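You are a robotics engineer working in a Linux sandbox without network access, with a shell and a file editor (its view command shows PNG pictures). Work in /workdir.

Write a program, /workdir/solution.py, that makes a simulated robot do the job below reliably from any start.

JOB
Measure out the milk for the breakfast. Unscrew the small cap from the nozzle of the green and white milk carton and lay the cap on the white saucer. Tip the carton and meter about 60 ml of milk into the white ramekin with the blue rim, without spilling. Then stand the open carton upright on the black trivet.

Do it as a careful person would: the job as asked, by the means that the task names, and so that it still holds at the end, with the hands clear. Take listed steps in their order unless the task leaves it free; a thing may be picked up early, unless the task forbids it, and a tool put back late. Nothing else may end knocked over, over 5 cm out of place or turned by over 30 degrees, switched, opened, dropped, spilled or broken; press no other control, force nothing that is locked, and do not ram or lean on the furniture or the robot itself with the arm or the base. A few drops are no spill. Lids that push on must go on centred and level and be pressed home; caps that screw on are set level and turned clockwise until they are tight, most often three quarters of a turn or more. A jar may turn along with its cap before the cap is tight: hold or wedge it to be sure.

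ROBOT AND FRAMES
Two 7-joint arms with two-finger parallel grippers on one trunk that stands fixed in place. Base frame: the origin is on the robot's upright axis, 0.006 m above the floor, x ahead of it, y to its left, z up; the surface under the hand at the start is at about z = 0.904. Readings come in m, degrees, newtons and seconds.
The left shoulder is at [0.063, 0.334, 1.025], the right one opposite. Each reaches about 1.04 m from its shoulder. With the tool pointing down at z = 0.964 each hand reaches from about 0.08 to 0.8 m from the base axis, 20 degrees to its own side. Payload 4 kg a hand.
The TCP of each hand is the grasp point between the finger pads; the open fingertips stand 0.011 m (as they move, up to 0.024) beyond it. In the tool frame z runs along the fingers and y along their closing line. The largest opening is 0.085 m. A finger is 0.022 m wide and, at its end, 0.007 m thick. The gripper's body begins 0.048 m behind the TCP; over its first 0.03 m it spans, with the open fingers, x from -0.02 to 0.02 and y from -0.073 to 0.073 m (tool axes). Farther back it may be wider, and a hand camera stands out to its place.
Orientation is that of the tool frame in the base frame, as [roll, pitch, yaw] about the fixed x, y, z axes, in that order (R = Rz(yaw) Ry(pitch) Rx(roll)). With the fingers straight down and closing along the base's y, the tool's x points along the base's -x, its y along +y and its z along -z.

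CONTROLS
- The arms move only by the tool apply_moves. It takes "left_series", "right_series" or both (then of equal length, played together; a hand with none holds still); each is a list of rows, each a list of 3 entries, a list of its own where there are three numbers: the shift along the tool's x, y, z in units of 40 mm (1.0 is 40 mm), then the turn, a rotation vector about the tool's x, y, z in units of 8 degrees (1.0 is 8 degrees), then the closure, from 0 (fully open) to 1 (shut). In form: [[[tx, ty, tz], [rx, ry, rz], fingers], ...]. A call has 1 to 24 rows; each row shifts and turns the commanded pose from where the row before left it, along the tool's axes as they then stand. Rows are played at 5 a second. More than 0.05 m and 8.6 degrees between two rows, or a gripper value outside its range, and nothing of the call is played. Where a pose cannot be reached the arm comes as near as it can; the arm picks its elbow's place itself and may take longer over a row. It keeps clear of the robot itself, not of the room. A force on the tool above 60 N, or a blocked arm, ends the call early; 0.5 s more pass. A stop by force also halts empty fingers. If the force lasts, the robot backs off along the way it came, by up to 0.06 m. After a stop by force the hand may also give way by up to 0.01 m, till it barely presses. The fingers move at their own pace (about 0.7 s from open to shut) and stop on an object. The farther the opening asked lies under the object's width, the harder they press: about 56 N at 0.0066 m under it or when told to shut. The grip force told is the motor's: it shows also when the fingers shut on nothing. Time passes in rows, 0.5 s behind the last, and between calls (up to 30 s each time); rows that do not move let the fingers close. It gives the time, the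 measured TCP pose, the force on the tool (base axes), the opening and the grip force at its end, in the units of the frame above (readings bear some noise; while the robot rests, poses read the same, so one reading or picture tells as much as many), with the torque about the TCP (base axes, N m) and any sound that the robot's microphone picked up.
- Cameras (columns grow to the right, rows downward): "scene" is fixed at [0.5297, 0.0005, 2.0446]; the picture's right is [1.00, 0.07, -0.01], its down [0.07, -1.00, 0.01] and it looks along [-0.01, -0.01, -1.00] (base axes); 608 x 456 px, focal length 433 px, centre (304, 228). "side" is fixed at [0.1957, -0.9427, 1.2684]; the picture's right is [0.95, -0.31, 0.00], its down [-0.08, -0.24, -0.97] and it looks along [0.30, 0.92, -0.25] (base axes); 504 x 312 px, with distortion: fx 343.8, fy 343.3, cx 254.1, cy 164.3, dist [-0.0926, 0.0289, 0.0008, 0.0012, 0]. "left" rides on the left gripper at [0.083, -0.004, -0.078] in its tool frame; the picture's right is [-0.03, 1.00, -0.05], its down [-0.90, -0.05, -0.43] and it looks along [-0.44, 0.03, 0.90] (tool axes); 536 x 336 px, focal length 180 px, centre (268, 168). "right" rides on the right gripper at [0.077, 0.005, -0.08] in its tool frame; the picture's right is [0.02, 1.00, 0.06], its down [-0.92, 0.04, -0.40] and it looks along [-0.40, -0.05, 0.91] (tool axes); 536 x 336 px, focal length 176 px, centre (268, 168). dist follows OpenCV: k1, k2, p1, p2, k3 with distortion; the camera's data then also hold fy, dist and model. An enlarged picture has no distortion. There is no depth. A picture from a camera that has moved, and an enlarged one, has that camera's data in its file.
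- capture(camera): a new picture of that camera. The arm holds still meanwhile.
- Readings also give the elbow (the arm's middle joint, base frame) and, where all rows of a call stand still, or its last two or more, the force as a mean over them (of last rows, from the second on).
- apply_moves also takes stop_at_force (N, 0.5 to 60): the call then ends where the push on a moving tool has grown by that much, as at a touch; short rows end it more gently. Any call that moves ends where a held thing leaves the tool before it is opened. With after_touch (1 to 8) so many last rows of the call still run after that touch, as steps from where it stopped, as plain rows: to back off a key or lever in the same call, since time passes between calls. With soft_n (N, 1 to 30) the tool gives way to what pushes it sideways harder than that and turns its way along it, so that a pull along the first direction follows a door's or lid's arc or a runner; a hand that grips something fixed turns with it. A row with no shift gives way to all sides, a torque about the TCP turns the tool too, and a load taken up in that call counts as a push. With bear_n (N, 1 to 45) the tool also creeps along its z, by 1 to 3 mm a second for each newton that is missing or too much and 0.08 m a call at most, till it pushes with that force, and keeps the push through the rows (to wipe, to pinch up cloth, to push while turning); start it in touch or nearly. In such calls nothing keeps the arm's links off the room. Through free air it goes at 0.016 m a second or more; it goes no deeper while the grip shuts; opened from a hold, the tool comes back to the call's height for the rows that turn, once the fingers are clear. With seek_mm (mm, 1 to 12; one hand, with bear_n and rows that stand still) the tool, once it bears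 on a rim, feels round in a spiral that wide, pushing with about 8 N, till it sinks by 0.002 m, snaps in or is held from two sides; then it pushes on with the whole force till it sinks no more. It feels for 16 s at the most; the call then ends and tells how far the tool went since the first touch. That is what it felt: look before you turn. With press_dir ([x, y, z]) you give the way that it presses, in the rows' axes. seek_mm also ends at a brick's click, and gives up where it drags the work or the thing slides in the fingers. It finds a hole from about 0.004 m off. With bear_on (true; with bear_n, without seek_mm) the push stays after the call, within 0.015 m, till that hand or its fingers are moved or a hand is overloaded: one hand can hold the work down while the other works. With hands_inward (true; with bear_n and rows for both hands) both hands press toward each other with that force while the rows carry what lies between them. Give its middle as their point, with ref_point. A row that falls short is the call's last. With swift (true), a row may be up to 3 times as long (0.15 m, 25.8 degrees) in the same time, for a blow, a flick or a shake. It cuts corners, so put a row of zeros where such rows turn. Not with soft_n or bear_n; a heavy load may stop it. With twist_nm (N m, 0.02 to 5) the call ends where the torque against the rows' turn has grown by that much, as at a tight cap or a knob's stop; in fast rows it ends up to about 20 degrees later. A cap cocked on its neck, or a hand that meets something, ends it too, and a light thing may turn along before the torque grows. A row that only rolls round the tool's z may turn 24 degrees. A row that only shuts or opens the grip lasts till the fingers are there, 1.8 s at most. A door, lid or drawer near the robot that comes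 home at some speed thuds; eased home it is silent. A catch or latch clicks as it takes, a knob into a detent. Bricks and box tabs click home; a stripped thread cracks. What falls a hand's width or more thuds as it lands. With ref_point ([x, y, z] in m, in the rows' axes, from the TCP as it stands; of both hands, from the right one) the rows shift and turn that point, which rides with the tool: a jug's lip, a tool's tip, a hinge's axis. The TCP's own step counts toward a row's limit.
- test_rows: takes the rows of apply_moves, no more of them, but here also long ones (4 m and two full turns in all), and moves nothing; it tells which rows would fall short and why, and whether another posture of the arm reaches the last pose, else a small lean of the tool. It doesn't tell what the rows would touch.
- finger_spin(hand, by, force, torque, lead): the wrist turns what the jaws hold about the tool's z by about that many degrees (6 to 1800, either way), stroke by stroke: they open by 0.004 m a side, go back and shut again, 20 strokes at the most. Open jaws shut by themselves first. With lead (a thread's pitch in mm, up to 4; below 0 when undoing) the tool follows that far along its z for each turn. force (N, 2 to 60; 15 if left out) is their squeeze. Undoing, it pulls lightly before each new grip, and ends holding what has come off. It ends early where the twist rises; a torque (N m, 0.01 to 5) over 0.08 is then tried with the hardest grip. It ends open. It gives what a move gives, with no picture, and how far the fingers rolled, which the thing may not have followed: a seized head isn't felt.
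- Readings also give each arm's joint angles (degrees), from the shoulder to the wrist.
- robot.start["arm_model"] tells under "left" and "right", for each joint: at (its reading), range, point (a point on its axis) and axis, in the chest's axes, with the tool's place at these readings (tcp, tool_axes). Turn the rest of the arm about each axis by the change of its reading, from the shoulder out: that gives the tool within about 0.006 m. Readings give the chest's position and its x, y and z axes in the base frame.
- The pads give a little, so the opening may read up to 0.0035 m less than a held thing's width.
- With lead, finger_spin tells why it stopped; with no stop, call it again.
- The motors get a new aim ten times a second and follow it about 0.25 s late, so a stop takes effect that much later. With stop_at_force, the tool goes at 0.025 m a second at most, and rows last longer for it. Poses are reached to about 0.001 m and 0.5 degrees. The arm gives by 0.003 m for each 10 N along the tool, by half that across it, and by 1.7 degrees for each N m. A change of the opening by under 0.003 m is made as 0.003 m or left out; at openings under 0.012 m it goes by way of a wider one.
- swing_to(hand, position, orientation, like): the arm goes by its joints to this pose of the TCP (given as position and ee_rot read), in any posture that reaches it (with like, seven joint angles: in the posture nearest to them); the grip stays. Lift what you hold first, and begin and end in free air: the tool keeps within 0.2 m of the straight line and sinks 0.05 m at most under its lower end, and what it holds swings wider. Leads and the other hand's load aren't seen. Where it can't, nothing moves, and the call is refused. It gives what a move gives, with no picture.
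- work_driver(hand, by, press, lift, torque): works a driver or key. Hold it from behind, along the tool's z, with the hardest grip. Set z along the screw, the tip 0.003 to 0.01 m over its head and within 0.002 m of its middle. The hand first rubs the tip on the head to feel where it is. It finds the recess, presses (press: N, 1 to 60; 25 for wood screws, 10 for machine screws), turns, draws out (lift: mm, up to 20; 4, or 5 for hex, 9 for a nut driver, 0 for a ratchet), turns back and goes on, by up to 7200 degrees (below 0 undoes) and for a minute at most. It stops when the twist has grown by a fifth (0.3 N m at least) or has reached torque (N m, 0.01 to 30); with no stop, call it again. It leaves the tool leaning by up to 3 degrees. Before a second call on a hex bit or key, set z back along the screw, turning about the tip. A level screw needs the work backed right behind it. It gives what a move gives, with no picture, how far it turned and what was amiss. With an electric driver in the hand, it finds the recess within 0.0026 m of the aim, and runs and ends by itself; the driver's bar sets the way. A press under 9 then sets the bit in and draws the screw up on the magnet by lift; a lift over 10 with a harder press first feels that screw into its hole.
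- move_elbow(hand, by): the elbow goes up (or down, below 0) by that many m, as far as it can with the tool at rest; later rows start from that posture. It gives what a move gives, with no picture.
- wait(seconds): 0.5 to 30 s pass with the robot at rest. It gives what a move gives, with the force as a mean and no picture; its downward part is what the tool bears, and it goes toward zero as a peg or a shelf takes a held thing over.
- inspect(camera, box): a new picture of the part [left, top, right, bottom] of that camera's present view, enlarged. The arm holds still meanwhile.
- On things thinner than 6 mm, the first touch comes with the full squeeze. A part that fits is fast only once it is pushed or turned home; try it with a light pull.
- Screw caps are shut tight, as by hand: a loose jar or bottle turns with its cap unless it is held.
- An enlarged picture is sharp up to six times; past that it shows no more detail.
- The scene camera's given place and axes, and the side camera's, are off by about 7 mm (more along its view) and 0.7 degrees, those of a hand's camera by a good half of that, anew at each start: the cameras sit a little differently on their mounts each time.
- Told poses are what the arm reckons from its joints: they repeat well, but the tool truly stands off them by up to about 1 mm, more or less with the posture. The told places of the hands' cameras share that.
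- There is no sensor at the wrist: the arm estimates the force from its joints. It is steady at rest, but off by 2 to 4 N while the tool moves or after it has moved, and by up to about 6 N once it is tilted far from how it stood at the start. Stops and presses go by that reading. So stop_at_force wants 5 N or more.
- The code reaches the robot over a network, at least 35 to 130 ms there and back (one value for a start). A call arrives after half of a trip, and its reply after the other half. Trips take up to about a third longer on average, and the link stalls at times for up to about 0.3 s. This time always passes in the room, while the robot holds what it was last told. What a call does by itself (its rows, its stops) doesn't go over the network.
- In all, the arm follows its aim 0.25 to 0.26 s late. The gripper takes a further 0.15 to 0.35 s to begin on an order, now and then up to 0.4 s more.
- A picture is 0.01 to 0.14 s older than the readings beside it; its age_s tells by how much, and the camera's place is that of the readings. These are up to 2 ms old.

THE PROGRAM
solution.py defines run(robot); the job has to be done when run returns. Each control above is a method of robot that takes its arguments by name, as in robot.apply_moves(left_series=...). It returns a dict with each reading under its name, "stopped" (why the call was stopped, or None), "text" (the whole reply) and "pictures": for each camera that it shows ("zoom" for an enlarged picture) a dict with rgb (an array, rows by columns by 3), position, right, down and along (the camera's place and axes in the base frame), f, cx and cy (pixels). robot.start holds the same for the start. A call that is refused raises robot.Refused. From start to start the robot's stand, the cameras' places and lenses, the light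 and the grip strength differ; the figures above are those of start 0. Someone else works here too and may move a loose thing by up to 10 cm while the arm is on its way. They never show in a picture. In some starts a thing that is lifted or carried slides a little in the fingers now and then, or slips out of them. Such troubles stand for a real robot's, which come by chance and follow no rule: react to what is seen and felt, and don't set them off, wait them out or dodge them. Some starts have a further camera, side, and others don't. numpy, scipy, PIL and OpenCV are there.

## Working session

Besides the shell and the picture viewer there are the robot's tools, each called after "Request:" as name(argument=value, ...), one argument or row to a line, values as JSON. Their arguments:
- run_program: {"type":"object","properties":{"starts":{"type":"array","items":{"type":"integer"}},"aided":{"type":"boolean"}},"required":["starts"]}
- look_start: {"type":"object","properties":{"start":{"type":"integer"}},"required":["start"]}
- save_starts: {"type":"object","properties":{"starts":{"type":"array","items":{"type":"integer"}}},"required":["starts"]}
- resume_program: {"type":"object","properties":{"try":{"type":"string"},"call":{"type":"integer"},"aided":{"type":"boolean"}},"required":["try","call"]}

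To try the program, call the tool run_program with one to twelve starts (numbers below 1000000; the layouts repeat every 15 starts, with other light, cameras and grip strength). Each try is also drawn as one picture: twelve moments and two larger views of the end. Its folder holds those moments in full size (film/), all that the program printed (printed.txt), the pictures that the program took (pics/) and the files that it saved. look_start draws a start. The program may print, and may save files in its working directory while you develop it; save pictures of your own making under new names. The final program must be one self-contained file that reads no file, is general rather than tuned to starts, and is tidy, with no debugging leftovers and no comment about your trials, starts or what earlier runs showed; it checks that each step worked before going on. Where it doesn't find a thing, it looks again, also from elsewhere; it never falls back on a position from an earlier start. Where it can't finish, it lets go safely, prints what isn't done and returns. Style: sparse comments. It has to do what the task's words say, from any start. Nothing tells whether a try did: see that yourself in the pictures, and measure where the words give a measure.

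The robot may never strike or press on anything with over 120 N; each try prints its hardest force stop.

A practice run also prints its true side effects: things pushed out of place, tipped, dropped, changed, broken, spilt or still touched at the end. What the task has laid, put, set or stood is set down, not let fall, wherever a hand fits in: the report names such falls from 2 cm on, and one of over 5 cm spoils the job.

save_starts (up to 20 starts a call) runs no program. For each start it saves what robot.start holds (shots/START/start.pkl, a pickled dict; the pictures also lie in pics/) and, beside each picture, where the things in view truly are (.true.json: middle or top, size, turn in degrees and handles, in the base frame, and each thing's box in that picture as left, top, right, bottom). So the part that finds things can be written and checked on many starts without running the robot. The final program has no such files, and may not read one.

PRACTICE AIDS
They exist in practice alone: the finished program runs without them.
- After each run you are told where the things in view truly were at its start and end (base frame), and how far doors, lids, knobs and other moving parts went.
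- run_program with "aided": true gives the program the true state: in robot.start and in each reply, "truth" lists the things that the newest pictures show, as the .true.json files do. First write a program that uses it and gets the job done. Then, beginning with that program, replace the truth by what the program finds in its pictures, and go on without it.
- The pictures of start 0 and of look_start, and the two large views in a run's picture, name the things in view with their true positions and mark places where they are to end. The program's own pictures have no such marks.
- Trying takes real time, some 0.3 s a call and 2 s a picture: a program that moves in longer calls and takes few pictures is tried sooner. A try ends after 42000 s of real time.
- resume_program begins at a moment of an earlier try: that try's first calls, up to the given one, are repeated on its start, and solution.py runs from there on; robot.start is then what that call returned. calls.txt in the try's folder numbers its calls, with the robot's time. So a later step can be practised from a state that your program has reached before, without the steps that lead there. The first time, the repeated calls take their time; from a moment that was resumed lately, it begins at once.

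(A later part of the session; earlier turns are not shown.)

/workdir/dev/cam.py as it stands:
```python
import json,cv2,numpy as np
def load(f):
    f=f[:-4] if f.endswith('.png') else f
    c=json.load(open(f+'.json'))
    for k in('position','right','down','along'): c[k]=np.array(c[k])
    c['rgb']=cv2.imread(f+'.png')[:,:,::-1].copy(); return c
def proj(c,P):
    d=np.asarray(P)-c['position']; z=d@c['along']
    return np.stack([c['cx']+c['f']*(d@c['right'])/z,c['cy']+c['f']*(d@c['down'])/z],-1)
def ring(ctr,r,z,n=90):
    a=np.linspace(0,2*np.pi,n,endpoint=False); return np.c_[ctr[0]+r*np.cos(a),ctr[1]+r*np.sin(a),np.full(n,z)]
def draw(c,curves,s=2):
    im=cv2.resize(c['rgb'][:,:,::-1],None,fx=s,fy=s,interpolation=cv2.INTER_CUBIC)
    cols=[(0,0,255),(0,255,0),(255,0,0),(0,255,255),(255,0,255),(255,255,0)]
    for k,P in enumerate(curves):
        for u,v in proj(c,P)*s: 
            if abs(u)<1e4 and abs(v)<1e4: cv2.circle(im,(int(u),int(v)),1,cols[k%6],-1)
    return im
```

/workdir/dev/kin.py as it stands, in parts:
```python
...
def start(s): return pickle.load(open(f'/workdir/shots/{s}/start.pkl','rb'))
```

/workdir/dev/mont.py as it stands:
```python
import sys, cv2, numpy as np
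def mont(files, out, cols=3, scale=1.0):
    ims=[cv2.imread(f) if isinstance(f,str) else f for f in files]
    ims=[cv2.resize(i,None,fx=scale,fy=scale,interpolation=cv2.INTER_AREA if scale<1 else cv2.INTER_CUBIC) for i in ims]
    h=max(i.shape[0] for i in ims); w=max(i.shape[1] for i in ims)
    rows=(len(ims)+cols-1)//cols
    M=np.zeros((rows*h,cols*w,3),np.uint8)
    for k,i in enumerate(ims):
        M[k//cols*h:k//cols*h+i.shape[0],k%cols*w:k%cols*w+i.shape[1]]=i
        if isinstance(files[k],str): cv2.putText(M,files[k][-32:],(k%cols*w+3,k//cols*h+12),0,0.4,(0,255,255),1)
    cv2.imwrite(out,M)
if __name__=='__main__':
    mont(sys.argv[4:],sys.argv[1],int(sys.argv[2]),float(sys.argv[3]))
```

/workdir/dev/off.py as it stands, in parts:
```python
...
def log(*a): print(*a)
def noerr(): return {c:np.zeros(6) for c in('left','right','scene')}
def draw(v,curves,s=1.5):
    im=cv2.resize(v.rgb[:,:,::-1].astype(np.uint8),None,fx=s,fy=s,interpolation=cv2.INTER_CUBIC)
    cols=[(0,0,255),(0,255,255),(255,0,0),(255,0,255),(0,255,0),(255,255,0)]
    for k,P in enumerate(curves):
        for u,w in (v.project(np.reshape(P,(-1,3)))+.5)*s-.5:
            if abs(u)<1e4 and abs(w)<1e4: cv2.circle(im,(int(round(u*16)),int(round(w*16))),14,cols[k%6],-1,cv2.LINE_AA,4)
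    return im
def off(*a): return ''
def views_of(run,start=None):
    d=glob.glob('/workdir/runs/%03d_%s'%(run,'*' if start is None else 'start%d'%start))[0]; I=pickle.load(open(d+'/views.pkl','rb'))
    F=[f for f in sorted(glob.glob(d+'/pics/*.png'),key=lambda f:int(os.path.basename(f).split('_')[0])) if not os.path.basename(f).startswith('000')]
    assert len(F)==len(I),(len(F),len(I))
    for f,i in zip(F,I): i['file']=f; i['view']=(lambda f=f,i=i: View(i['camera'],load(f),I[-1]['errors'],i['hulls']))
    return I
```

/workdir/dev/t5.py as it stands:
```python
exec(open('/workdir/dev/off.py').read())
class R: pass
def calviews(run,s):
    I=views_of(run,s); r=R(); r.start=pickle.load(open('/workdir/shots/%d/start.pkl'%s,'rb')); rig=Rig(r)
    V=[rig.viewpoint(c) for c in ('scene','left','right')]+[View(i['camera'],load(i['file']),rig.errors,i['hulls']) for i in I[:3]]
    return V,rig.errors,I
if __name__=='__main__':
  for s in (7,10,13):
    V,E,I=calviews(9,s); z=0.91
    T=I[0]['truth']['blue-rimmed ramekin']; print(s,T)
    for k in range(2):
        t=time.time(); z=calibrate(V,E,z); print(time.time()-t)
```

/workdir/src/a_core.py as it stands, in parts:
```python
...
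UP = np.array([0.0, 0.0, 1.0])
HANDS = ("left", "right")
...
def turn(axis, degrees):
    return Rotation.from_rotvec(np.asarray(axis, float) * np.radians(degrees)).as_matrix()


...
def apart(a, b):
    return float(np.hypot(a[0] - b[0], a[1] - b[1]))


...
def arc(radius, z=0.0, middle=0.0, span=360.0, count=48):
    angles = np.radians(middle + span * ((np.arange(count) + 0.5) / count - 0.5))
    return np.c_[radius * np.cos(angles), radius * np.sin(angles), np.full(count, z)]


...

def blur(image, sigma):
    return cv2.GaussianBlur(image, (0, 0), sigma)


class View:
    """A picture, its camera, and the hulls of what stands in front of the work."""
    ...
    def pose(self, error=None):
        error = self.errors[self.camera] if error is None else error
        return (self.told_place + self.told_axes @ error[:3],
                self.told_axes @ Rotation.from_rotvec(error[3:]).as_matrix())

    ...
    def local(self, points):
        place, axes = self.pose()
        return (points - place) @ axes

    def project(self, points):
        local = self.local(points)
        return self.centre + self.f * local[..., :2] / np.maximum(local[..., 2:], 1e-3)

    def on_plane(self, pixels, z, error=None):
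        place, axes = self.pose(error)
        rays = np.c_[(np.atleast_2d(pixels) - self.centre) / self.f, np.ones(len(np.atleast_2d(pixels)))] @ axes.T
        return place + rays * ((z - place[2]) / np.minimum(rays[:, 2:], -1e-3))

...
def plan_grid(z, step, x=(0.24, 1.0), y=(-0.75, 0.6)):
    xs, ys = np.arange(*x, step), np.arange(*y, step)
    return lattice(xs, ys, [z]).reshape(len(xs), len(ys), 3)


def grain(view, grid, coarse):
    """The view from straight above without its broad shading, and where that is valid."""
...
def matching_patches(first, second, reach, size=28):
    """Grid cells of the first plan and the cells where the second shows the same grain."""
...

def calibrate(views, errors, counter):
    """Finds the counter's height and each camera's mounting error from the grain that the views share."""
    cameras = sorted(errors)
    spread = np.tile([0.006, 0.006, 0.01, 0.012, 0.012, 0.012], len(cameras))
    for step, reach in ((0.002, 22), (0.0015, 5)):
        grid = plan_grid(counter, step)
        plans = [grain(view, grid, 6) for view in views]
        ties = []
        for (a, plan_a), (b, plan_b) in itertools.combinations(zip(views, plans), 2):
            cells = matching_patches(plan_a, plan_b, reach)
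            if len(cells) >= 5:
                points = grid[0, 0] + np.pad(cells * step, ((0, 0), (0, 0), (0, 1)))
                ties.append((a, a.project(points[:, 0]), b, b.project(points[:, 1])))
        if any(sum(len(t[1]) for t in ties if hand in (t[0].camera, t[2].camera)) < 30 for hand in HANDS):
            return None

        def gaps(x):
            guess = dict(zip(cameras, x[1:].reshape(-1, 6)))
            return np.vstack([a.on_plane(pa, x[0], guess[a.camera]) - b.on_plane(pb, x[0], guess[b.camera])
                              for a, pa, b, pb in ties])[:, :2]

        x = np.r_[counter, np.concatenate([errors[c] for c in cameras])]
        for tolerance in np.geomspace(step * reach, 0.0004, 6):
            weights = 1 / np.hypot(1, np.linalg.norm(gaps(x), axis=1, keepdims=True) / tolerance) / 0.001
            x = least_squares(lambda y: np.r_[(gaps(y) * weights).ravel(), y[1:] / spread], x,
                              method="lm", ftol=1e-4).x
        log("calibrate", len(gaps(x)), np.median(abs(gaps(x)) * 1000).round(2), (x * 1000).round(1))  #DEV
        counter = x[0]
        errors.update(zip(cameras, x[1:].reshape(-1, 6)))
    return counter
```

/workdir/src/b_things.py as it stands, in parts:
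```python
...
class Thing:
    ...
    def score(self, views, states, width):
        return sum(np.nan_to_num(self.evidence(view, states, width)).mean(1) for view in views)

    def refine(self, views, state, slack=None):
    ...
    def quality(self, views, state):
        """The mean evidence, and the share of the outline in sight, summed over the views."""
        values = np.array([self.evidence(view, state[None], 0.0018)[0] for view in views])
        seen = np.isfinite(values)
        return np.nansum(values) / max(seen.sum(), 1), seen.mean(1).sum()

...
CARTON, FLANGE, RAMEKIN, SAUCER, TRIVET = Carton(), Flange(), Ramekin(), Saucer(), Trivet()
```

View /workdir/dev/o.png

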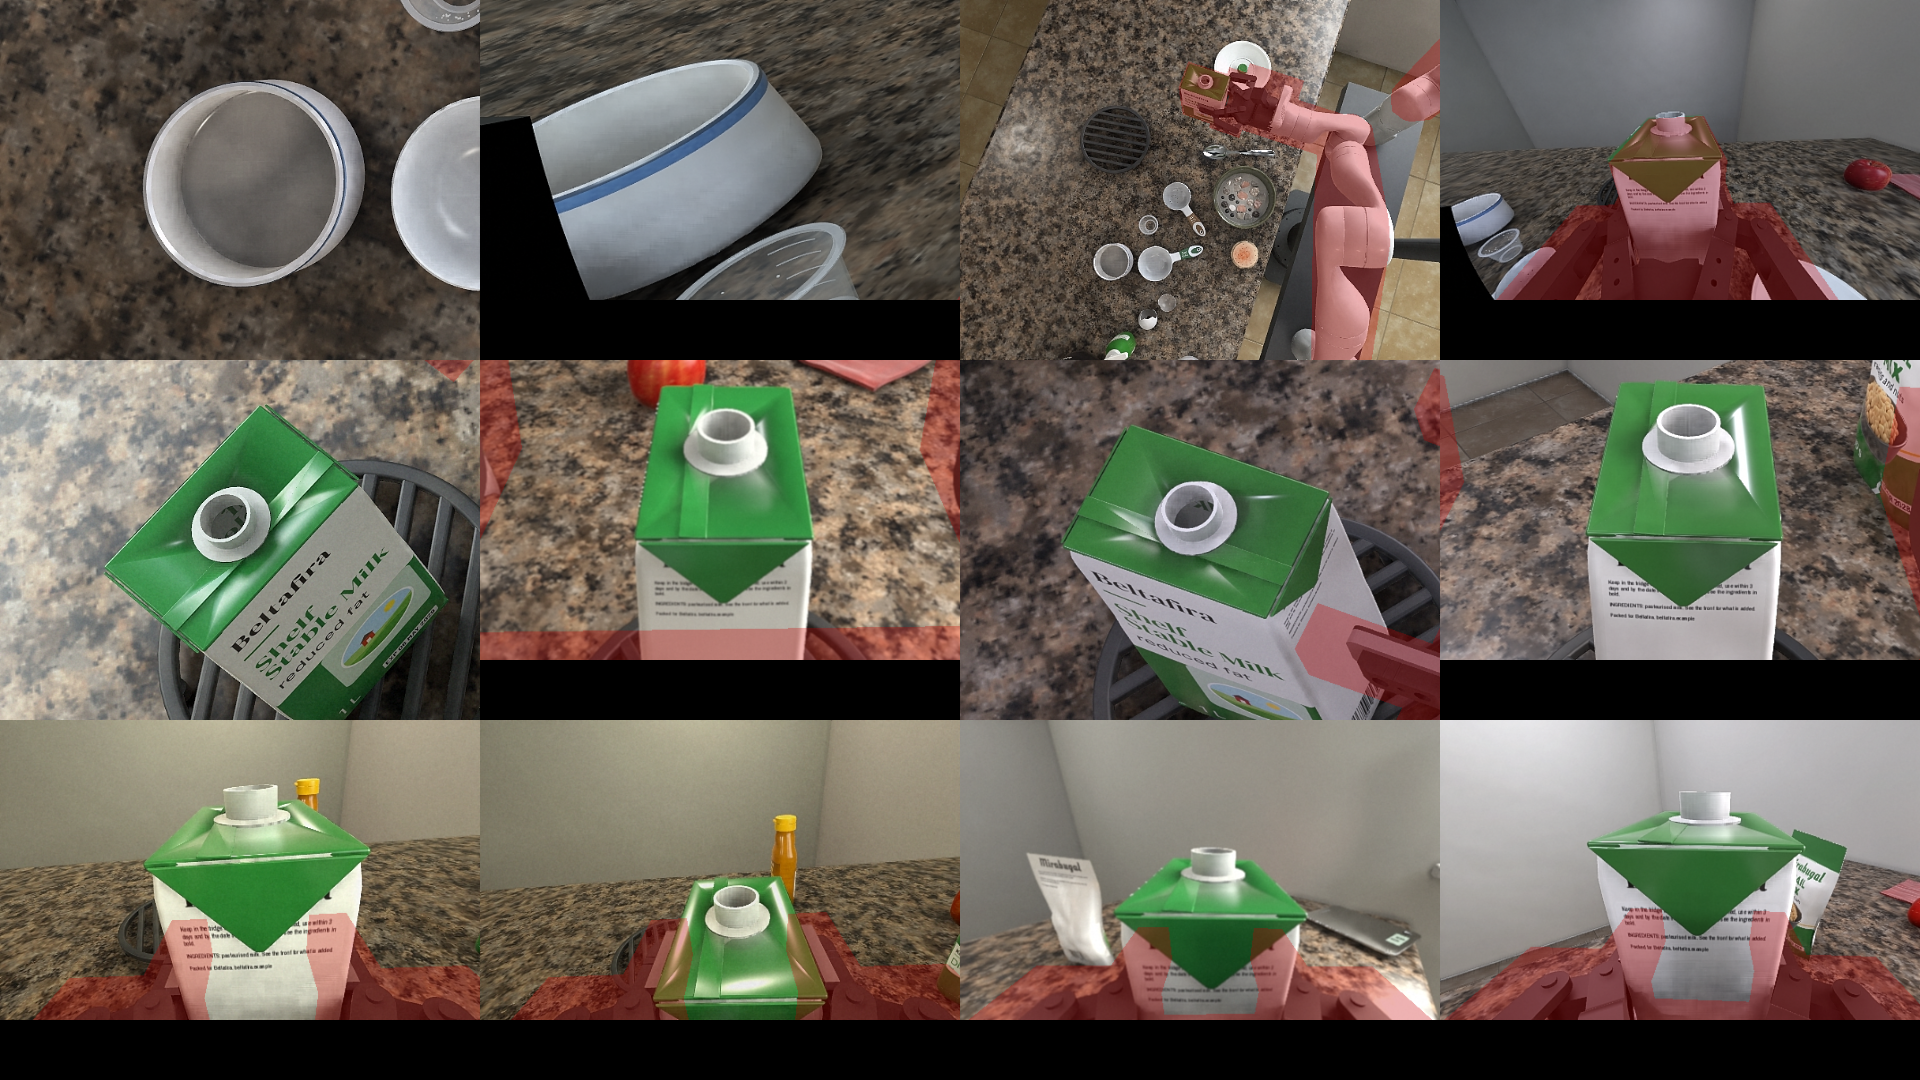

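```bash
cd /workdir && python3 - <<'E'
import pickle,numpy as np
for s in range(20):
    P=pickle.load(open('/workdir/shots/%d/start.pkl'%s,'rb'))['pictures']
    print(s,[(c,p['rgb'].shape[:2],round(p['f']),p['cx'],p['cy'],p.get('model'),p.get('dist'),int((p['rgb'].max(2)<4).sum())) for c,p in P.items() if c!='side'])
E
cat runs/010_start3/pics/006_left.json
```

```text
0 [('scene', (456, 608), 433, 304.0, 228.0, None, None, 1), ('right', (336, 536), 176, 268.0, 168.0, None, None, 4), ('left', (336, 536), 180, 268.0, 168.0, None, None, 0)]
1 [('scene', (456, 608), 469, 304.0, 228.0, None, None, 3), ('right', (336, 536), 182, 268.0, 168.0, None, None, 0), ('left', (336, 536), 199, 268.0, 168.0, None, None, 60)]
2 [('scene', (456, 608), 573, 304.0, 228.0, None, None, 3), ('right', (336, 536), 176, 268.0, 168.0, None, None, 2), ('left', (336, 536), 184, 268.0, 168.0, None, None, 38)]
3 [('scene', (456, 608), 508, 304.0, 228.0, None, None, 257), ('right', (336, 536), 162, 268.0, 168.0, None, None, 92), ('left', (336, 536), 159, 268.0, 168.0, None, None, 3423)]
4 [('scene', (456, 608), 488, 304.0, 228.0, None, None, 118), ('right', (336, 536), 162, 268.0, 168.0, None, None, 1), ('left', (336, 536), 171, 268.0, 168.0, None, None, 5)]
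5 [('scene', (456, 608), 463, 304.0, 228.0, None, None, 22), ('right', (336, 536), 170, 268.0, 168.0, None, None, 8), ('left', (336, 536), 168, 268.0, 168.0, None, None, 44)]
6 [('scene', (456, 608), 477, 304.0, 228.0, None, None, 23), ('right', (336, 536), 179, 268.0, 168.0, None, None, 0), ('left', (336, 536), 188, 268.0, 168.0, None, None, 62)]
7 [('scene', (456, 608), 458, 304.0, 228.0, None, None, 50), ('right', (336, 536), 187, 268.0, 168.0, None, None, 1), ('left', (336, 536), 164, 268.0, 168.0, None, None, 31)]
8 [('scene', (456, 608), 608, 304.0, 228.0, None, None, 660), ('right', (336, 536), 162, 268.0, 168.0, None, None, 0), ('left', (336, 536), 164, 268.0, 168.0, None, None, 19)]
9 [('scene', (456, 608), 569, 304.0, 228.0, None, None, 19), ('right', (336, 536), 169, 268.0, 168.0, None, None, 165), ('left', (336, 536), 191, 268.0, 168.0, None, None, 20)]
10 [('scene', (456, 608), 566, 304.0, 228.0, None, None, 1), ('right', (336, 536), 172, 268.0, 168.0, None, None, 3), ('left', (336, 536), 184, 268.0, 168.0, None, None, 37)]
11 [('scene', (456, 608), 603, 304.0, 228.0, None, None, 32), ('right', (336, 536), 183, 268.0, 168.0, None, None, 1), ('left', (336, 536), 188, 268.0, 168.0, None, None, 1)]
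12 [('scene', (456, 608), 485, 304.0, 228.0, None, None, 6), ('right', (336, 536), 167, 268.0, 168.0, None, None, 8), ('left', (336, 536), 161, 268.0, 168.0, None, None, 31)]
13 [('scene', (456, 608), 441, 304.0, 228.0, None, None, 256), ('right', (336, 536), 181, 268.0, 168.0, None, None, 0), ('left', (336, 536), 171, 268.0, 168.0, None, None, 9)]
14 [('scene', (456, 608), 498, 304.0, 228.0, None, None, 13), ('right', (336, 536), 166, 268.0, 168.0, None, None, 14), ('left', (336, 536), 187, 268.0, 168.0, None, None, 118)]
15 [('scene', (456, 608), 462, 304.0, 228.0, None, None, 41), ('right', (336, 536), 192, 268.0, 168.0, None, None, 4), ('left', (336, 536), 162, 268.0, 168.0, None, None, 18)]
16 [('scene', (456, 608), 490, 304.0, 228.0, None, None, 5), ('right', (336, 536), 166, 268.0, 168.0, None, None, 11), ('left', (336, 536), 172, 268.0, 168.0, None, None, 62)]
17 [('scene', (456, 608), 469, 304.0, 228.0, None, None, 267), ('right', (336, 536), 167, 268.0, 168.0, None, None, 0), ('left', (336, 536), 162, 268.0, 168.0, None, None, 0)]
18 [('scene', (456, 608), 447, 304.0, 228.0, None, None, 10), ('right', (336, 536), 163, 268.0, 168.0, None, None, 5), ('left', (336, 536), 198, 268.0, 168.0, None, None, 11)]
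19 [('scene', (456, 608), 529, 304.0, 228.0, None, None, 1), ('right', (336, 536), 195, 268.0, 168.0, None, None, 39), ('left', (336, 536), 161, 268.0, 168.0, None, None, 68)]
{"position": [0.3801, 0.067, 1.2938], "right": [-0.1501, -0.9875, -0.0478], "down": [-0.4238, 0.1079, -0.8994], "along": [0.8932, -0.1148, -0.4347], "f": 158.7, "cx": 268.0, "cy": 168.0, "age_s": 0.091}
```

```bash
cd /workdir && cat > dev/t6.py <<'E'
exec(open('/workdir/dev/t5.py').read().split("if __name__")[0])
N={'carton':'shelf stable milk carton','ramekin':'blue-rimmed ramekin'}
TH={t.name:t for t in (CARTON,RAMEKIN,SAUCER,TRIVET)}
def evaluate(I,E,z):
    out=[]; done=set()
    for i in I:
        n=i.get('thing')
        if not i['zoom'] or n not in ('ramekin','saucer') or (n,i['camera']) in done: continue
        T=I[-1]['truth'].get(N.get(n,n))
        if T is None or apart(i['state'],T['centre'])>0.02: continue
        v=View(i['camera'],load(i['file']),E,i['hulls']); th=TH[n]
        st=np.r_[T['centre'][:2],z+th.height,i['state'][3]]
        r=th.refine([v],st); q,seen=th.quality([v],r)
        if seen<0.35: continue
        done.add((n,i['camera'])); out.append('%s/%s %s'%(n[:3],i['camera'][0],np.round((r-st)[:2]*1000,1)))
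    return out
if __name__=='__main__':
  for s in (1,2,3,4,5,6,8,9,11,14):
    I=views_of(10,s); E=I[-1]['errors']; z=I[-1]['counter']
    print(s,round((z-I[-1]['truth']['blue-rimmed ramekin']['foot_top_z'][0])*1000,1),*evaluate(I,E,z))
E
python3 dev/t6.py; grep calibrate runs/010_start3/log.txt
```

```text
1 -0.4 sau/s [-0.  -0.3] sau/r [ 0.5 -0.8] ram/s [1.6 0.5]
2 0.3 sau/s [-0.3 -1.2] sau/l [0.8 1.4] sau/r [-1.3 -1.2] ram/s [ 0.  -0.5]
3 -0.6 sau/s [-0.5 -2.3] sau/l [ 2.6 -6.4] sau/r [-0.5 -2. ] ram/s [-0.1  2.6] ram/l [2.3 8.2]
4 0.1 sau/s [0.1 0. ] sau/l [-0.7 -0.4] sau/r [ 2.4 -0.1] ram/s [0.6 0.3]
5 1.8 sau/s [-2.6  0.4] sau/l [-1.9 -1.6] sau/r [-1.5  1.1] ram/s [-1.8  0.3] ram/l [-0.3  1.2]
6 2.1 sau/s [ 1.2 -0.5] sau/r [0.  0.7] ram/s [-0.5  0.1] ram/l [-2.6 -1.4]
8 -0.9 sau/s [-1.5 -0.2] sau/l [ 2.7 -1.4] sau/r [-0.8 -0.7] ram/s [0.1 0.6] ram/l [2.2 3. ]
9 0.5 sau/s [-0.8  5. ] sau/r [-0.2  1.3] ram/s [ 1.1 -0.9]
11 -0.6 sau/s [0.  1.5] sau/l [-0.3  1.2] sau/r [2.3 3.1] ram/s [-1.   1.5] ram/l [1.4 5.3]
14 -0.9 sau/s [ 0.1 -0.4] sau/r [-0.8 -0.2] ram/s [-0.6 -1.3] ram/l [ 0.3 -1. ]
calibrate 553 0.12 [914.    4.9  -5.7 -16.1  -1.9  -6.1   4.5  -3.2   3.3  -5.3  -1.9   0.2  -3.6  -3.4  -1.5   8.8  -1.5  -5.1  -3.9]
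calibrate 1131 0.11 [914.4   4.7  -5.8 -16.3  -2.   -6.1   4.   -3.3   3.4  -5.5  -1.9   0.2  -4.3  -2.7  -0.9   9.1  -1.   -5.5  -4.6]
```

```bash
cd /workdir && python3 - <<'E'
s=open('src/a_core.py').read()
s=s.replace('''self.told_axes @ Rotation.from_rotvec(error[3:]).as_matrix())''','''self.told_axes @ Rotation.from_rotvec(error[3:6]).as_matrix() @ lens)''')
s=s.replace('''        error = self.errors[self.camera] if error is None else error
''','''        """The camera's place, and the matrix that turns picture directions into rays."""
        error = self.errors[self.camera] if error is None else error
        lens = np.eye(3) + np.outer(error[6:], UP)
''')
s=s.replace("return (points - place) @ axes\n","return (points - place) @ np.linalg.inv(axes).T\n")
s=s.replace("spread = np.tile([0.006, 0.006, 0.01, 0.012, 0.012, 0.012], len(cameras))","spread = np.tile(CAMERA_SPREAD, len(cameras))")
s=s.replace("def blur(image","CAMERA_SPREAD = (0.005, 0.005, 0.008, 0.01, 0.01, 0.01, 0.01, 0.01, 0.015)  # place, axes, lens\n\n\ndef blur(image")
open('src/a_core.py','w').write(s)
s=open('src/d_rig.py').read().replace("np.zeros(6)","np.zeros(len(CAMERA_SPREAD))"); open('src/d_rig.py','w').write(s)
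s=open('dev/off.py').read().replace("np.zeros(6)","np.zeros(9)"); open('dev/off.py','w').write(s)
E
cat > dev/t7.py <<'E'
exec(open('/workdir/dev/t6.py').read().split("\nif __name__")[0])
L=[]
def log(*a): L.append(a)
for sp in ((1e-5,1e-5,0.015),(0.01,0.01,0.015)):
  CAMERA_SPREAD=CAMERA_SPREAD[:6]+sp
  for s in (3,5,6,8,9,11):
    V,E,I=calviews(10,s); t=time.time(); z=calibrate(V,E,0.91); t=time.time()-t
    print(s,round(t,1),L[-1][1:3],round((z-I[-1]['truth']['blue-rimmed ramekin']['foot_top_z'][0])*1000,1),*evaluate(I,E,z)); print('    ',*[np.round(E[c][[2,6,7,8]]*1000,1) for c in E])
E
python3 dev/t7.py
```

```text
Traceback (most recent call last):
  File "/workdir/dev/t7.py", line 7, in <module>
    V,E,I=calviews(10,s); t=time.time(); z=calibrate(V,E,0.91); t=time.time()-t
                                           ~~~~~~~~~^^^^^^^^^^
  File "/workdir/src/a_core.py", line 230, in calibrate
    weights = 1 / np.hypot(1, np.linalg.norm(gaps(x), axis=1, keepdims=True) / tolerance) / 0.001
                                             ~~~~^^^
  File "/workdir/src/a_core.py", line 224, in gaps
    guess = dict(zip(cameras, x[1:].reshape(-1, 6)))
                              ~~~~~~~~~~~~~^^^^^^^
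ValueError: cannot reshape array of size 27 into shape (6)
```

```bash
cd /workdir && sed -i 's/x\[1:\].reshape(-1, 6)/np.split(x[1:], len(cameras))/' src/a_core.py && python3 dev/t7.py | sed 's/np.float64//'
```

```text
3 1.5 (1131, (0.11)) -0.5 sau/s [-0.5 -2.2] sau/l [ 2.5 -6.2] sau/r [-0.3 -2. ] ram/s [-0.2  2.6] ram/l [2.  8.3]
     [-16.9   0.    0.    1.4] [-7.6 -0.  -0.   5.1] [ 5.6 -0.   0.   3.5]
5 1.5 (1073, (0.1)) 1.9 sau/s [-2.6  0.4] sau/l [-1.8 -3.4] sau/r [-1.7  1.2] ram/s [-2.   0.3] ram/l [-0.2  1.1]
     [-1.8 -0.  -0.  -1.7] [ 2.4  0.  -0.  -3. ] [ 0.4 -0.   0.  -0.9]
6 1.4 (1072, (0.12)) 2.3 sau/s [-0.7  0.4] sau/r [0.  0.8] ram/s [-0.7  0.1] ram/l [-2.9 -0.8]
     [4.  0.  0.  3.6] [ 2.2  0.  -0.  -1.2] [2.7 0.  0.  3. ]
8 1.5 (689, (0.12)) -0.9 sau/s [-1.   0.2] sau/l [ 2.  -1.8] sau/r [ 2.  -0.2] ram/s [0.1 0.6] ram/l [2.1 3.6]
     [-0.2 -0.   0.   2.8] [-4.3 -0.  -0.   3.5] [6.7 0.  0.  6.2]
9 1.5 (699, (0.08)) 0.4 sau/s [-0.8  5.4] sau/r [-0.5  1.1] ram/s [ 1.2 -0.9]
     [-2.6 -0.   0.  -0.4] [ 6.5 -0.  -0.  -0.9] [ 0.6  0.   0.  -9.7]
11 1.7 (1042, (0.09)) -0.7 sau/s [0.  1.5] sau/l [-0.1  0.7] sau/r [2.4 3.1] ram/s [-0.9  1.6] ram/l [1.5 5.6]
     [-4.   0.  -0.   0.9] [-5.6  0.   0.  -2. ] [-0.1 -0.  -0.   4.2]
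3 1.7 (1130, (0.1)) -0.5 sau/s [-0.6 -2.7] sau/l [ 2.6 -5.8] sau/r [-0.6 -2.2] ram/s [-0.3  2. ] ram/l [2.2 9. ]
     [-17.4   1.3   0.8   3. ] [-10.1   0.5  -3.3  11.3] [ 2.4 -3.5  6.1  6.4]
5 1.7 (1071, (0.09)) 1.5 sau/s [-2.4  0.5] sau/l [-2.6 -1. ] sau/r [-1.7  1.4] ram/s [-1.7  1. ] ram/l [-0.1  1.2]
     [-1.8 -0.4 -0.9 -1.8] [ 2.8  0.9 -1.9 -3.2] [-0.9 -9.9  3.1  0. ]
6 1.5 (1070, (0.12)) 2.7 sau/s [ 1.2 -0.4] sau/r [-0.2  0.8] ram/s [-1.1 -0.2] ram/l [-3.1 -1.4]
     [4.8 1.3 1.8 1.8] [ 1.  -0.3 -1.2  1.5] [1.8 0.5 0.8 4. ]
8 1.4 (688, (0.1)) 0.6 sau/s [-0.8 -0.2] sau/l [-1.1  0.2] sau/r [1.6 0.6] ram/s [-1.1 -0.1] ram/l [-0.9 -1.3]
     [ 0.5 -4.3  3.8 -1.2] [-6.2 -0.9  0.   4.7] [3.9 7.5 3.6 8.7]
9 1.3 (701, (0.08)) -0.4 sau/s [0.6 2.7] sau/r [0.  1.6] ram/s [ 2.3 -0.3]
     [-2.  -0.5  3.1 -1. ] [ 5.8  0.6 -2.7  1.9] [-1.1  7.7  5.7 -9.1]
11 1.7 (1043, (0.09)) -0.7 sau/s [-0.1  1.5] sau/l [-0.1  1.1] sau/r [2.3 2.7] ram/s [-0.8  1.7] ram/l [1.5 5.5]
     [-3.4  1.6 -1.  -0.8] [-4.4  0.2  0.4 -4.3] [ 2.  -3.6 -1.7  3. ]
```

```bash
cd /workdir && python3 - <<'E'
s=open('src/a_core.py').read()
s=s.replace('''Rotation.from_rotvec(error[3:6]).as_matrix() @ lens)''','''Rotation.from_rotvec(error[3:]).as_matrix())''')
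s=s.replace('''        """The camera's place, and the matrix that turns picture directions into rays."""
''','').replace('''        lens = np.eye(3) + np.outer(error[6:], UP)
''','')
s=s.replace("return (points - place) @ np.linalg.inv(axes).T\n","return (points - place) @ axes\n")
s=s.replace("CAMERA_SPREAD = (0.005, 0.005, 0.008, 0.01, 0.01, 0.01, 0.01, 0.01, 0.015)  # place, axes, lens\n\n\n","")
s=s[:s.index("def calibrate")]+'''def calibrate(views, errors, counter):
    """Finds the counter's height and each camera's mounting error from the grain that the views share."""
    mount, posture = np.array([4, 4, 6, 8, 8, 8]) / 1000, np.array([0.5, 0.5, 0.5, 1.2, 1.2, 1.2]) / 1000
    spreads = {"scene": 2 * mount, "left": mount, "right": mount}
    spreads.update({view: posture for view in views if view.camera in HANDS})
    spread = np.concatenate([[0.02], *spreads.values()])
    x, first_counter = np.zeros(len(spread)), counter

    def unpack(x):
        return first_counter + x[0] * spread[0], dict(zip(spreads, (x * spread)[1:].reshape(-1, 6)))

    def gaps(x):
        z, guess = unpack(x)
        ends = [[view.on_plane(pixels, z, guess[view.camera] + guess.get(view, 0)) for view, pixels in tie]
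                for tie in ties]
        return np.vstack([a - b for a, b in ends])[:, :2]

    for step, reach in ((0.002, 22), (0.0015, 5)):
        grid = plan_grid(counter, step)
        plans = {view: grain(view, grid, 6) for view in views}
        ties, tally = [], dict.fromkeys(errors, 0)
        for a, b in itertools.combinations(views, 2):
            cells = matching_patches(plans[a], plans[b], reach)
            if len(cells) >= 5 and not a.camera == b.camera == "scene":
                points = grid[0, 0] + np.pad(cells * step, ((0, 0), (0, 0), (0, 1)))
                ties.append(((a, a.project(points[:, 0])), (b, b.project(points[:, 1]))))
                tally[a.camera] += len(cells)
                tally[b.camera] += len(cells)
        if min(tally.values()) < 30:
            return None
        for tolerance in np.geomspace(step * reach, 0.0004, 5):
            weights = 1 / np.hypot(1, np.linalg.norm(gaps(x), axis=1, keepdims=True) / tolerance) / 0.0005
            x = least_squares(lambda y: np.r_[(gaps(y) * weights).ravel(), y], x, ftol=1e-3).x
        counter, guess = unpack(x)
        errors.update({camera: guess[camera] for camera in errors})
        log("calibrate", len(gaps(x)), np.median(abs(gaps(x)) * 1000).round(2), counter, x.round(1))  #DEV
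    return counter
'''
open('src/a_core.py','w').write(s)
s=open('src/d_rig.py').read().replace("np.zeros(len(CAMERA_SPREAD))","np.zeros(6)"); open('src/d_rig.py','w').write(s)
s=open('dev/off.py').read().replace("np.zeros(9)","np.zeros(6)"); open('dev/off.py','w').write(s)
E
cat > dev/t7.py <<'E'
exec(open('/workdir/dev/t6.py').read().split("\nif __name__")[0])
L=[]
def log(*a): L.append(a)
for s in (3,5,6,8,9,11,14):
  for more in ((0,1) if s in (3,8,14) else (0,)):
    V,E,I=calviews(10,s)
    if more: V+=[View(i['camera'],load(i['file']),E,i['hulls']) for i in I[-3:]]
    t=time.time(); z=calibrate(V,E,0.91); t=time.time()-t
    print(s,more,round(t,1),*L[-1][1:3],round((z-I[-1]['truth']['blue-rimmed ramekin']['foot_top_z'][0])*1000,1),*evaluate(I,E,z)); print('    ',*[np.round(E[c][:3]*1000,1) for c in E],abs(L[-1][4][19:]).max())
E
python3 dev/t7.py
```

```text
3 0 1.8 861 0.11 -0.4 sau/s [ 0.1 -0.9] sau/l [ 2.4 -4.9] sau/r [-1.2 -1.8] ram/s [-0.3  1.5] ram/l [2.5 6.4]
     [  4.2  -5.2 -15.2] [-3.2  3.5 -4. ] [-3.9 -2.9 11.8] 1.7
3 1 3.9 1591 0.11 -0.1 sau/s [-1.4 -1.1] sau/l [ 2.  -3.8] sau/r [-1.3 -1.5] ram/s [-0.2  0.9] ram/l [1.5 4.3]
     [  4.4  -4.9 -14.7] [-3.2  3.8 -3.8] [-4.  -3.1 12.9] 1.9
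5 0 1.7 726 0.13 0.9 sau/s [-1.2 -0.3] sau/l [-1.5 -1.8] sau/r [-0.9  1.4] ram/s [-0.6  0.4] ram/l [0.4 1.8]
     [-4.6 -1.9 -1.7] [-1.5 -2.7  1.7] [-9.4  0.6 -0.9] 2.2
6 0 1.6 707 0.14 1.7 sau/s [-0.6  0.3] sau/r [-0.1  0.7] ram/s [-0.7  0.1] ram/l [-2. -1.]
     [ 0.4 -1.3  6.2] [5.7 1.3 2.4] [-3.2  0.1  6.8] 0.6
8 0 1.5 446 0.17 -0.5 sau/s [-1.6  0.2] sau/l [ 2.2 -0.5] sau/r [1.  0.1] ram/s [0.1 0.2] ram/l [1.8 1. ]
     [-2.8  6.6  1.6] [ 0.7 -2.2 -1.6] [-1.5 -2.5 15.3] 1.6
8 1 3.0 803 0.17 -0.4 sau/s [0.3 0.4] sau/l [-0.5  0.4] sau/r [1.5 0.6] ram/s [0.  0.1] ram/l [1.6 0.9]
     [-2.9  6.6  1.6] [ 0.8 -2.1 -1.8] [-1.4 -2.8 15.3] 1.8
9 0 1.4 427 0.11 -0.0 sau/r [-0.1  0.9] ram/s [ 0.9 -0.5]
     [ 0.3 -2.6 -3.1] [-0.9 -3.2  5.1] [ -3.5   3.9 -10.3] 1.2
11 0 1.7 710 0.15 -0.5 sau/s [0.2 1.3] sau/l [-0.2  1.5] sau/r [2.2 2.9] ram/s [-0.9  1.1] ram/l [1.4 4.5]
     [-0.9 -0.1 -3.4] [-1.3  0.3 -6.1] [ -0.7 -13.4   6.3] 0.7
14 0 1.7 693 0.13 -0.1 sau/s [ 0.4 -0.2] sau/r [-1.1 -0.1] ram/s [-0.4 -1.3] ram/l [-0.7 -0.8]
     [ 0.2  3.4 -0.8] [-3.2 -0.1  2.5] [-2.9 -4.8 12.8] 0.9
14 1 3.7 1389 0.12 -0.3 sau/s [ 0.  -0.3] sau/r [-1.2  0.1] ram/s [-0.3 -1.3] ram/l [-0.3 -0.9]
     [ 0.3  3.3 -0.8] [-3.2 -0.1  2.5] [-3.1 -4.6 12.6] 0.9
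```

```bash
cd /workdir && cat > dev/t8.py <<'E'
exec(open('/workdir/dev/t6.py').read().split("\nif __name__")[0])
def log(*a): pass
C={}
for s in (1,2,3,4,5,6,8,9,11,14):
    V,E,I=calviews(10,s); z=calibrate(V,E,0.91); C[s]=(z,E)
pickle.dump(C,open('dev/cal10.pkl','wb'))
ims=[]
for s in (1,4,14):
    z,E=C[s]; I=views_of(10,s)
    K=[i for i in I if 'take_carton' in i['stack'] and i['camera']=='left'][:1]+[i for i in I if 'check_hold' in i['stack']][:1]+[i for i in I if 'aim_at_flange' in i['stack'] and i['camera']=='right'][:1]
    for i in K:
        v=View(i['camera'],load(i['file']),E,i['hulls']); T=i['truth']['shelf stable milk carton']
        o=np.array(T['centre'])+UP*(0.1773-0.094); R=turn(UP,T['yaw']); l,b=CARTON.half
        P=np.vstack([np.linspace(a,c,12) for a,c in (((l,b,0),(l,-b,0)),((l,-b,0),(-l,-b,0)),((-l,-b,0),(-l,b,0)),((-l,b,0),(l,b,0)),((-l,b,0),(-l,0,-CARTON.ear)),((-l,-b,0),(-l,0,-CARTON.ear)))])+UP*CARTON.roof
        ims.append(draw(v,[o+P@R.T,o+arc(0.016,count=24),o+arc(0.0103,0.0107,count=24)],1.15))
mont(ims,'dev/o.png',3,1)
E
python3 dev/t8.py
```

```text
(no output)
```

View /workdir/dev/o.png

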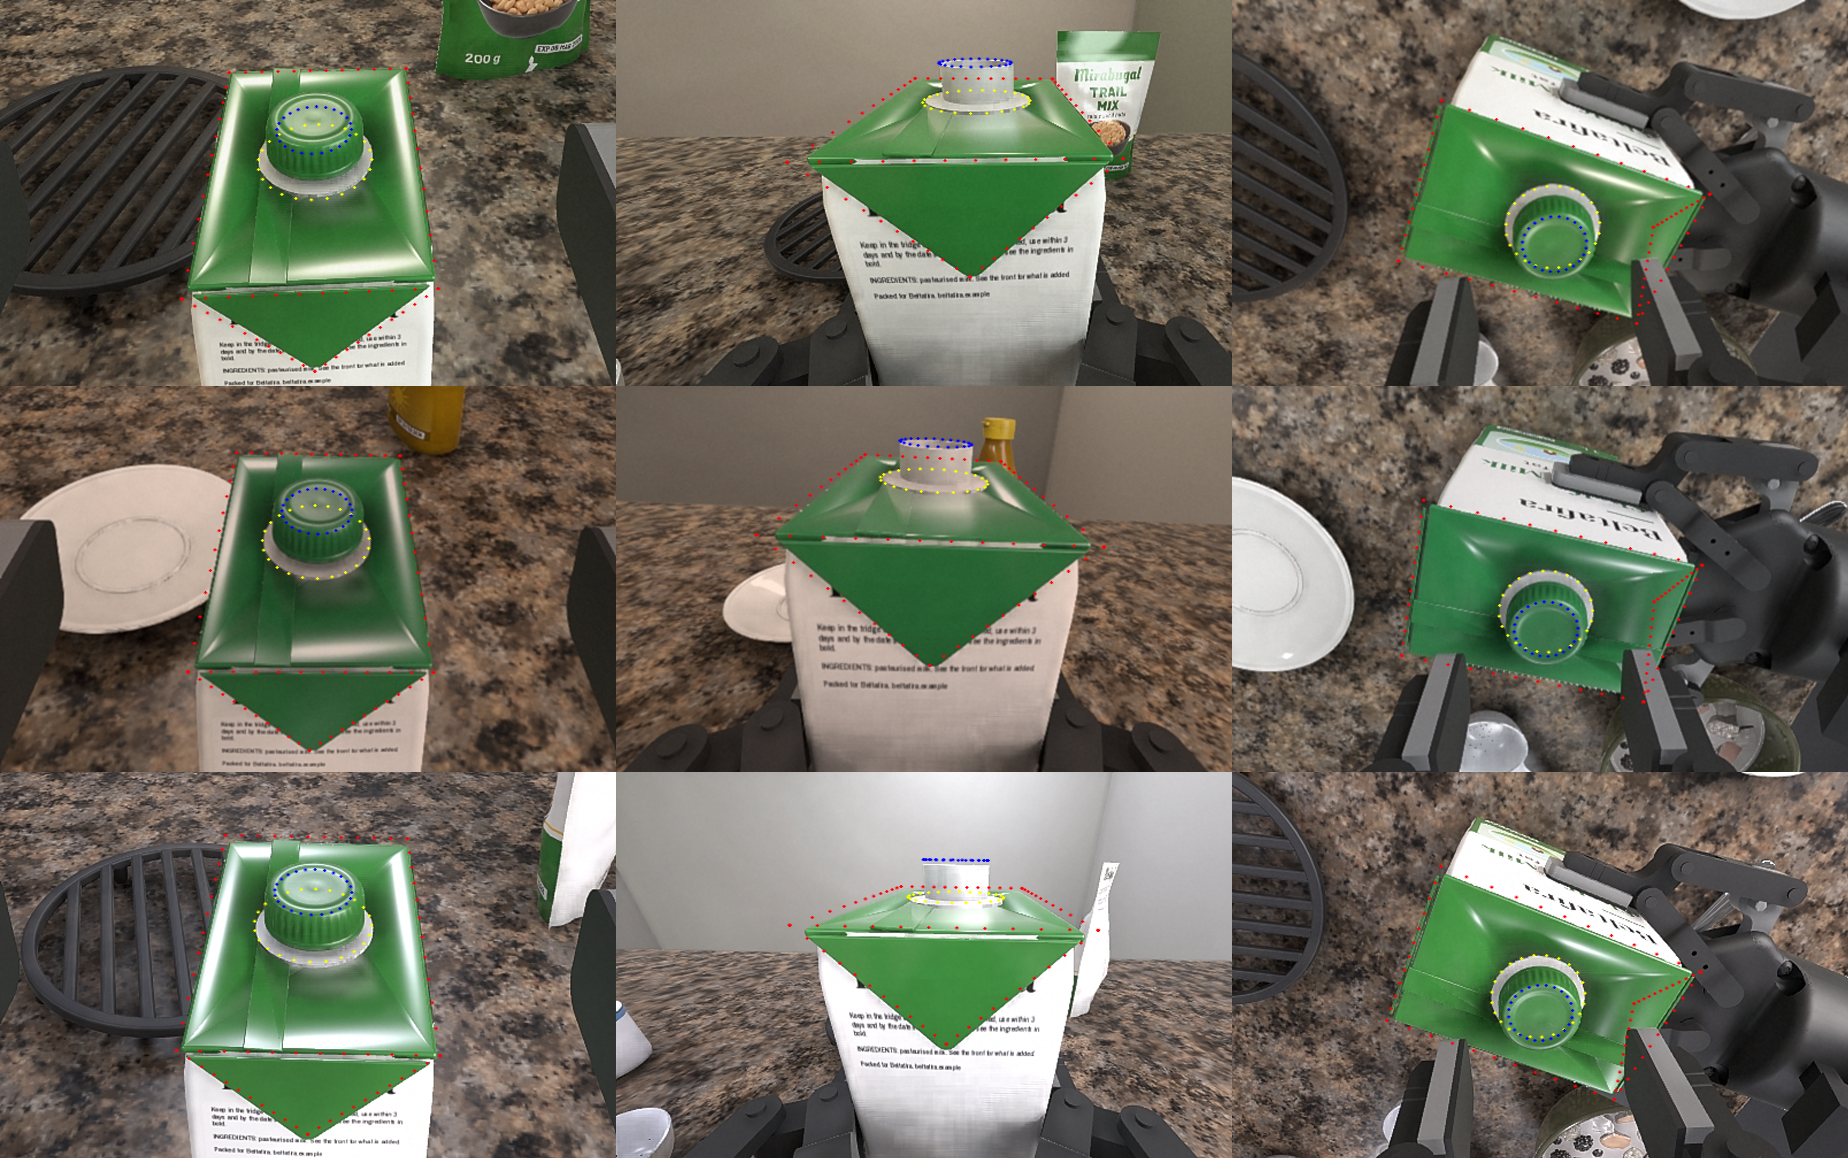

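```bash
cd /workdir && for s in 1 2 3 4 5 6 8 9 11 14; do echo $s $(grep calibrate runs/010_start$s/log.txt | tail -1 | cut -c20-26) $(grep "lay_cap" runs/010_start$s/log.txt | grep -i "stop" | cut -c1-100) $(grep "unscrew" runs/010_start$s/log.txt | grep -o "rolled.*strokes: [0-9]*") "|" $(grep "close_on" runs/010_start$s/log.txt | tail -1 | grep -o " w [0-9. ]*") ; done; grep "lay_cap" runs/010_start8/log.txt | grep -i "stop" | cut -c110-400
cat > dev/t9.py <<'E'
exec(open('/workdir/dev/off.py').read())
C=pickle.load(open('dev/cal10.pkl','rb')); D=[]
for s in (1,2,4,5,8,9,11,14):
    z,E=C[s]; I=views_of(10,s)
    K=[i for i in I if 'take_carton' in i['stack'] and i['camera']=='left'][:1]+[i for i in I if 'check_hold' in i['stack']][:1]+[i for i in I if 'aim_at_flange' in i['stack'] and i['camera']=='right'][:1]
    for k,i in enumerate(K):
        T=i['truth']['shelf stable milk carton']; D.append((k,View(i['camera'],load(i['file']),E,i['hulls']),np.r_[np.array(T['centre'])+UP*(0.1773-0.094),T['yaw']]))
def ev(p):
    CARTON.half=np.array(p[:2]); CARTON.roof,CARTON.ear,CARTON.flange=p[2:]
    R=[CARTON.refine([v],t,(0.002,0.002,0.001,0)) for k,v,t in D]
    return np.mean([CARTON.score([v],r[None],0.0005)[0] for r,(k,v,t) in zip(R,D)]),np.array([r-t for r,(k,v,t) in zip(R,D)]).reshape(-1,3,4)[...,:3]*1000
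p=np.array([0.045,0.0283,-0.0007,0.0273,0.016]); b,o=ev(p)
for it in range(2):
  for j in range(5):
    for d in (0.0004,-0.0004):
        q=p.copy(); q[j]+=d; c,oo=ev(q)
        if c>b: b,p,o=c,q,oo; break
  print(p,b,o.mean(0).round(1).tolist(),o.std(0).round(1).tolist())
E
python3 dev/t9.py
```

```text
1 [904.6 #55 lay_cap r t78.8 (8s) [ 0.4287 -0.3619 0.935 ] F [-0.6, -1.1, 0.2] w 0.0273 17.6 [ -18 17 -16 rolled: -280.0 strokes: 2 | w 0.0588 19.2
2 [910.3 #56 lay_cap r t78.6 (8s) [ 0.737 -0.1563 0.9417] F [-0.2, 0.3, -0.2] w 0.0271 26.4 [ 5 63 -45 3 rolled: -280.0 strokes: 2 | w 0.0587 18.9
3 [914.4 #54 lay_cap r t83.2 (8s) [ 0.4812 -0.3134 0.9468] F [1.5, -0.4, 0.2] w 0.0268 34.9 [ -8 22 -13 rolled: -280.0 strokes: 2 | w 0.0588 23.3
4 [913.1 #53 lay_cap r t78.7 (9s) [ 0.7323 -0.0408 0.9463] F [-0.5, 0.3, 1.1] w 0.0268 25.0 [ 14 63 -45 30 rolled: -270.0 strokes: 2 | w 0.0588 14.0
5 [909.8 #58 lay_cap r t83.2 (7s) [ 0.4917 -0.4071 0.9423] F [0.9, -2.1, 0.7] w 0.0274 50.9 [-14 24 -5 97 rolled: -270.0 strokes: 2 | w 0.0577 16.9
6 [910.1 rolled: -280.0 strokes: 2 | w 0.0556 26.4
8 [910.1 #53 lay_cap r t75.0 (8s) [ 0.7352 -0.1029 0.9426] F [-0.6, -1.8, 0.8] w 0.0269 44.8 [ 10 63 -44 2 rolled: -270.0 strokes: 2 | w 0.0575 15.8
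9 [907.5 #52 lay_cap r t99.9 (7s) [ 0.5077 -0.3093 0.9373] F [-2.0, -0.8, 2.5] w 0.0266 58.8 [ 4 25 2 rolled: -450.0 strokes: 3 | w 0.0576 22.7
11 [909.4 #53 lay_cap r t94.1 (8s) [ 0.736 -0.0836 0.9427] F [0.3, -0.5, 1.2] w 0.0268 52.9 [ 13 62 -36 28 rolled: -450.0 strokes: 3 | w 0.0572 19.7
14 [902.1 #57 lay_cap r t102.5 (8s) [ 0.4416 -0.4657 0.9329] F [-0.2, -0.4, 2.6] w 0.0273 17.7 [-23 20 -4 1 rolled: -450.0 strokes: 3 | w 0.0585 18.8
  60] stopped in row 15 (right hand): the force on the tool changed by as much as was asked; the commanded pose now lies on the row's line, as far along as the tool got
[ 0.0454  0.0287 -0.0007  0.0277  0.016 ] 0.5815008 [[-1.6, -0.3, 1.4], [1.2, -0.2, -0.7], [0.4, 1.2, -1.5]] [[0.8, 0.3, 0.8], [0.5, 0.3, 0.7], [0.4, 0.8, 0.6]]
[ 0.045   0.0287 -0.0007  0.0281  0.016 ] 0.5872607 [[-1.9, -0.3, 1.6], [1.0, -0.2, -0.7], [0.8, 1.1, -1.3]] [[0.7, 0.3, 0.8], [0.4, 0.3, 0.7], [0.5, 0.9, 0.6]]
```

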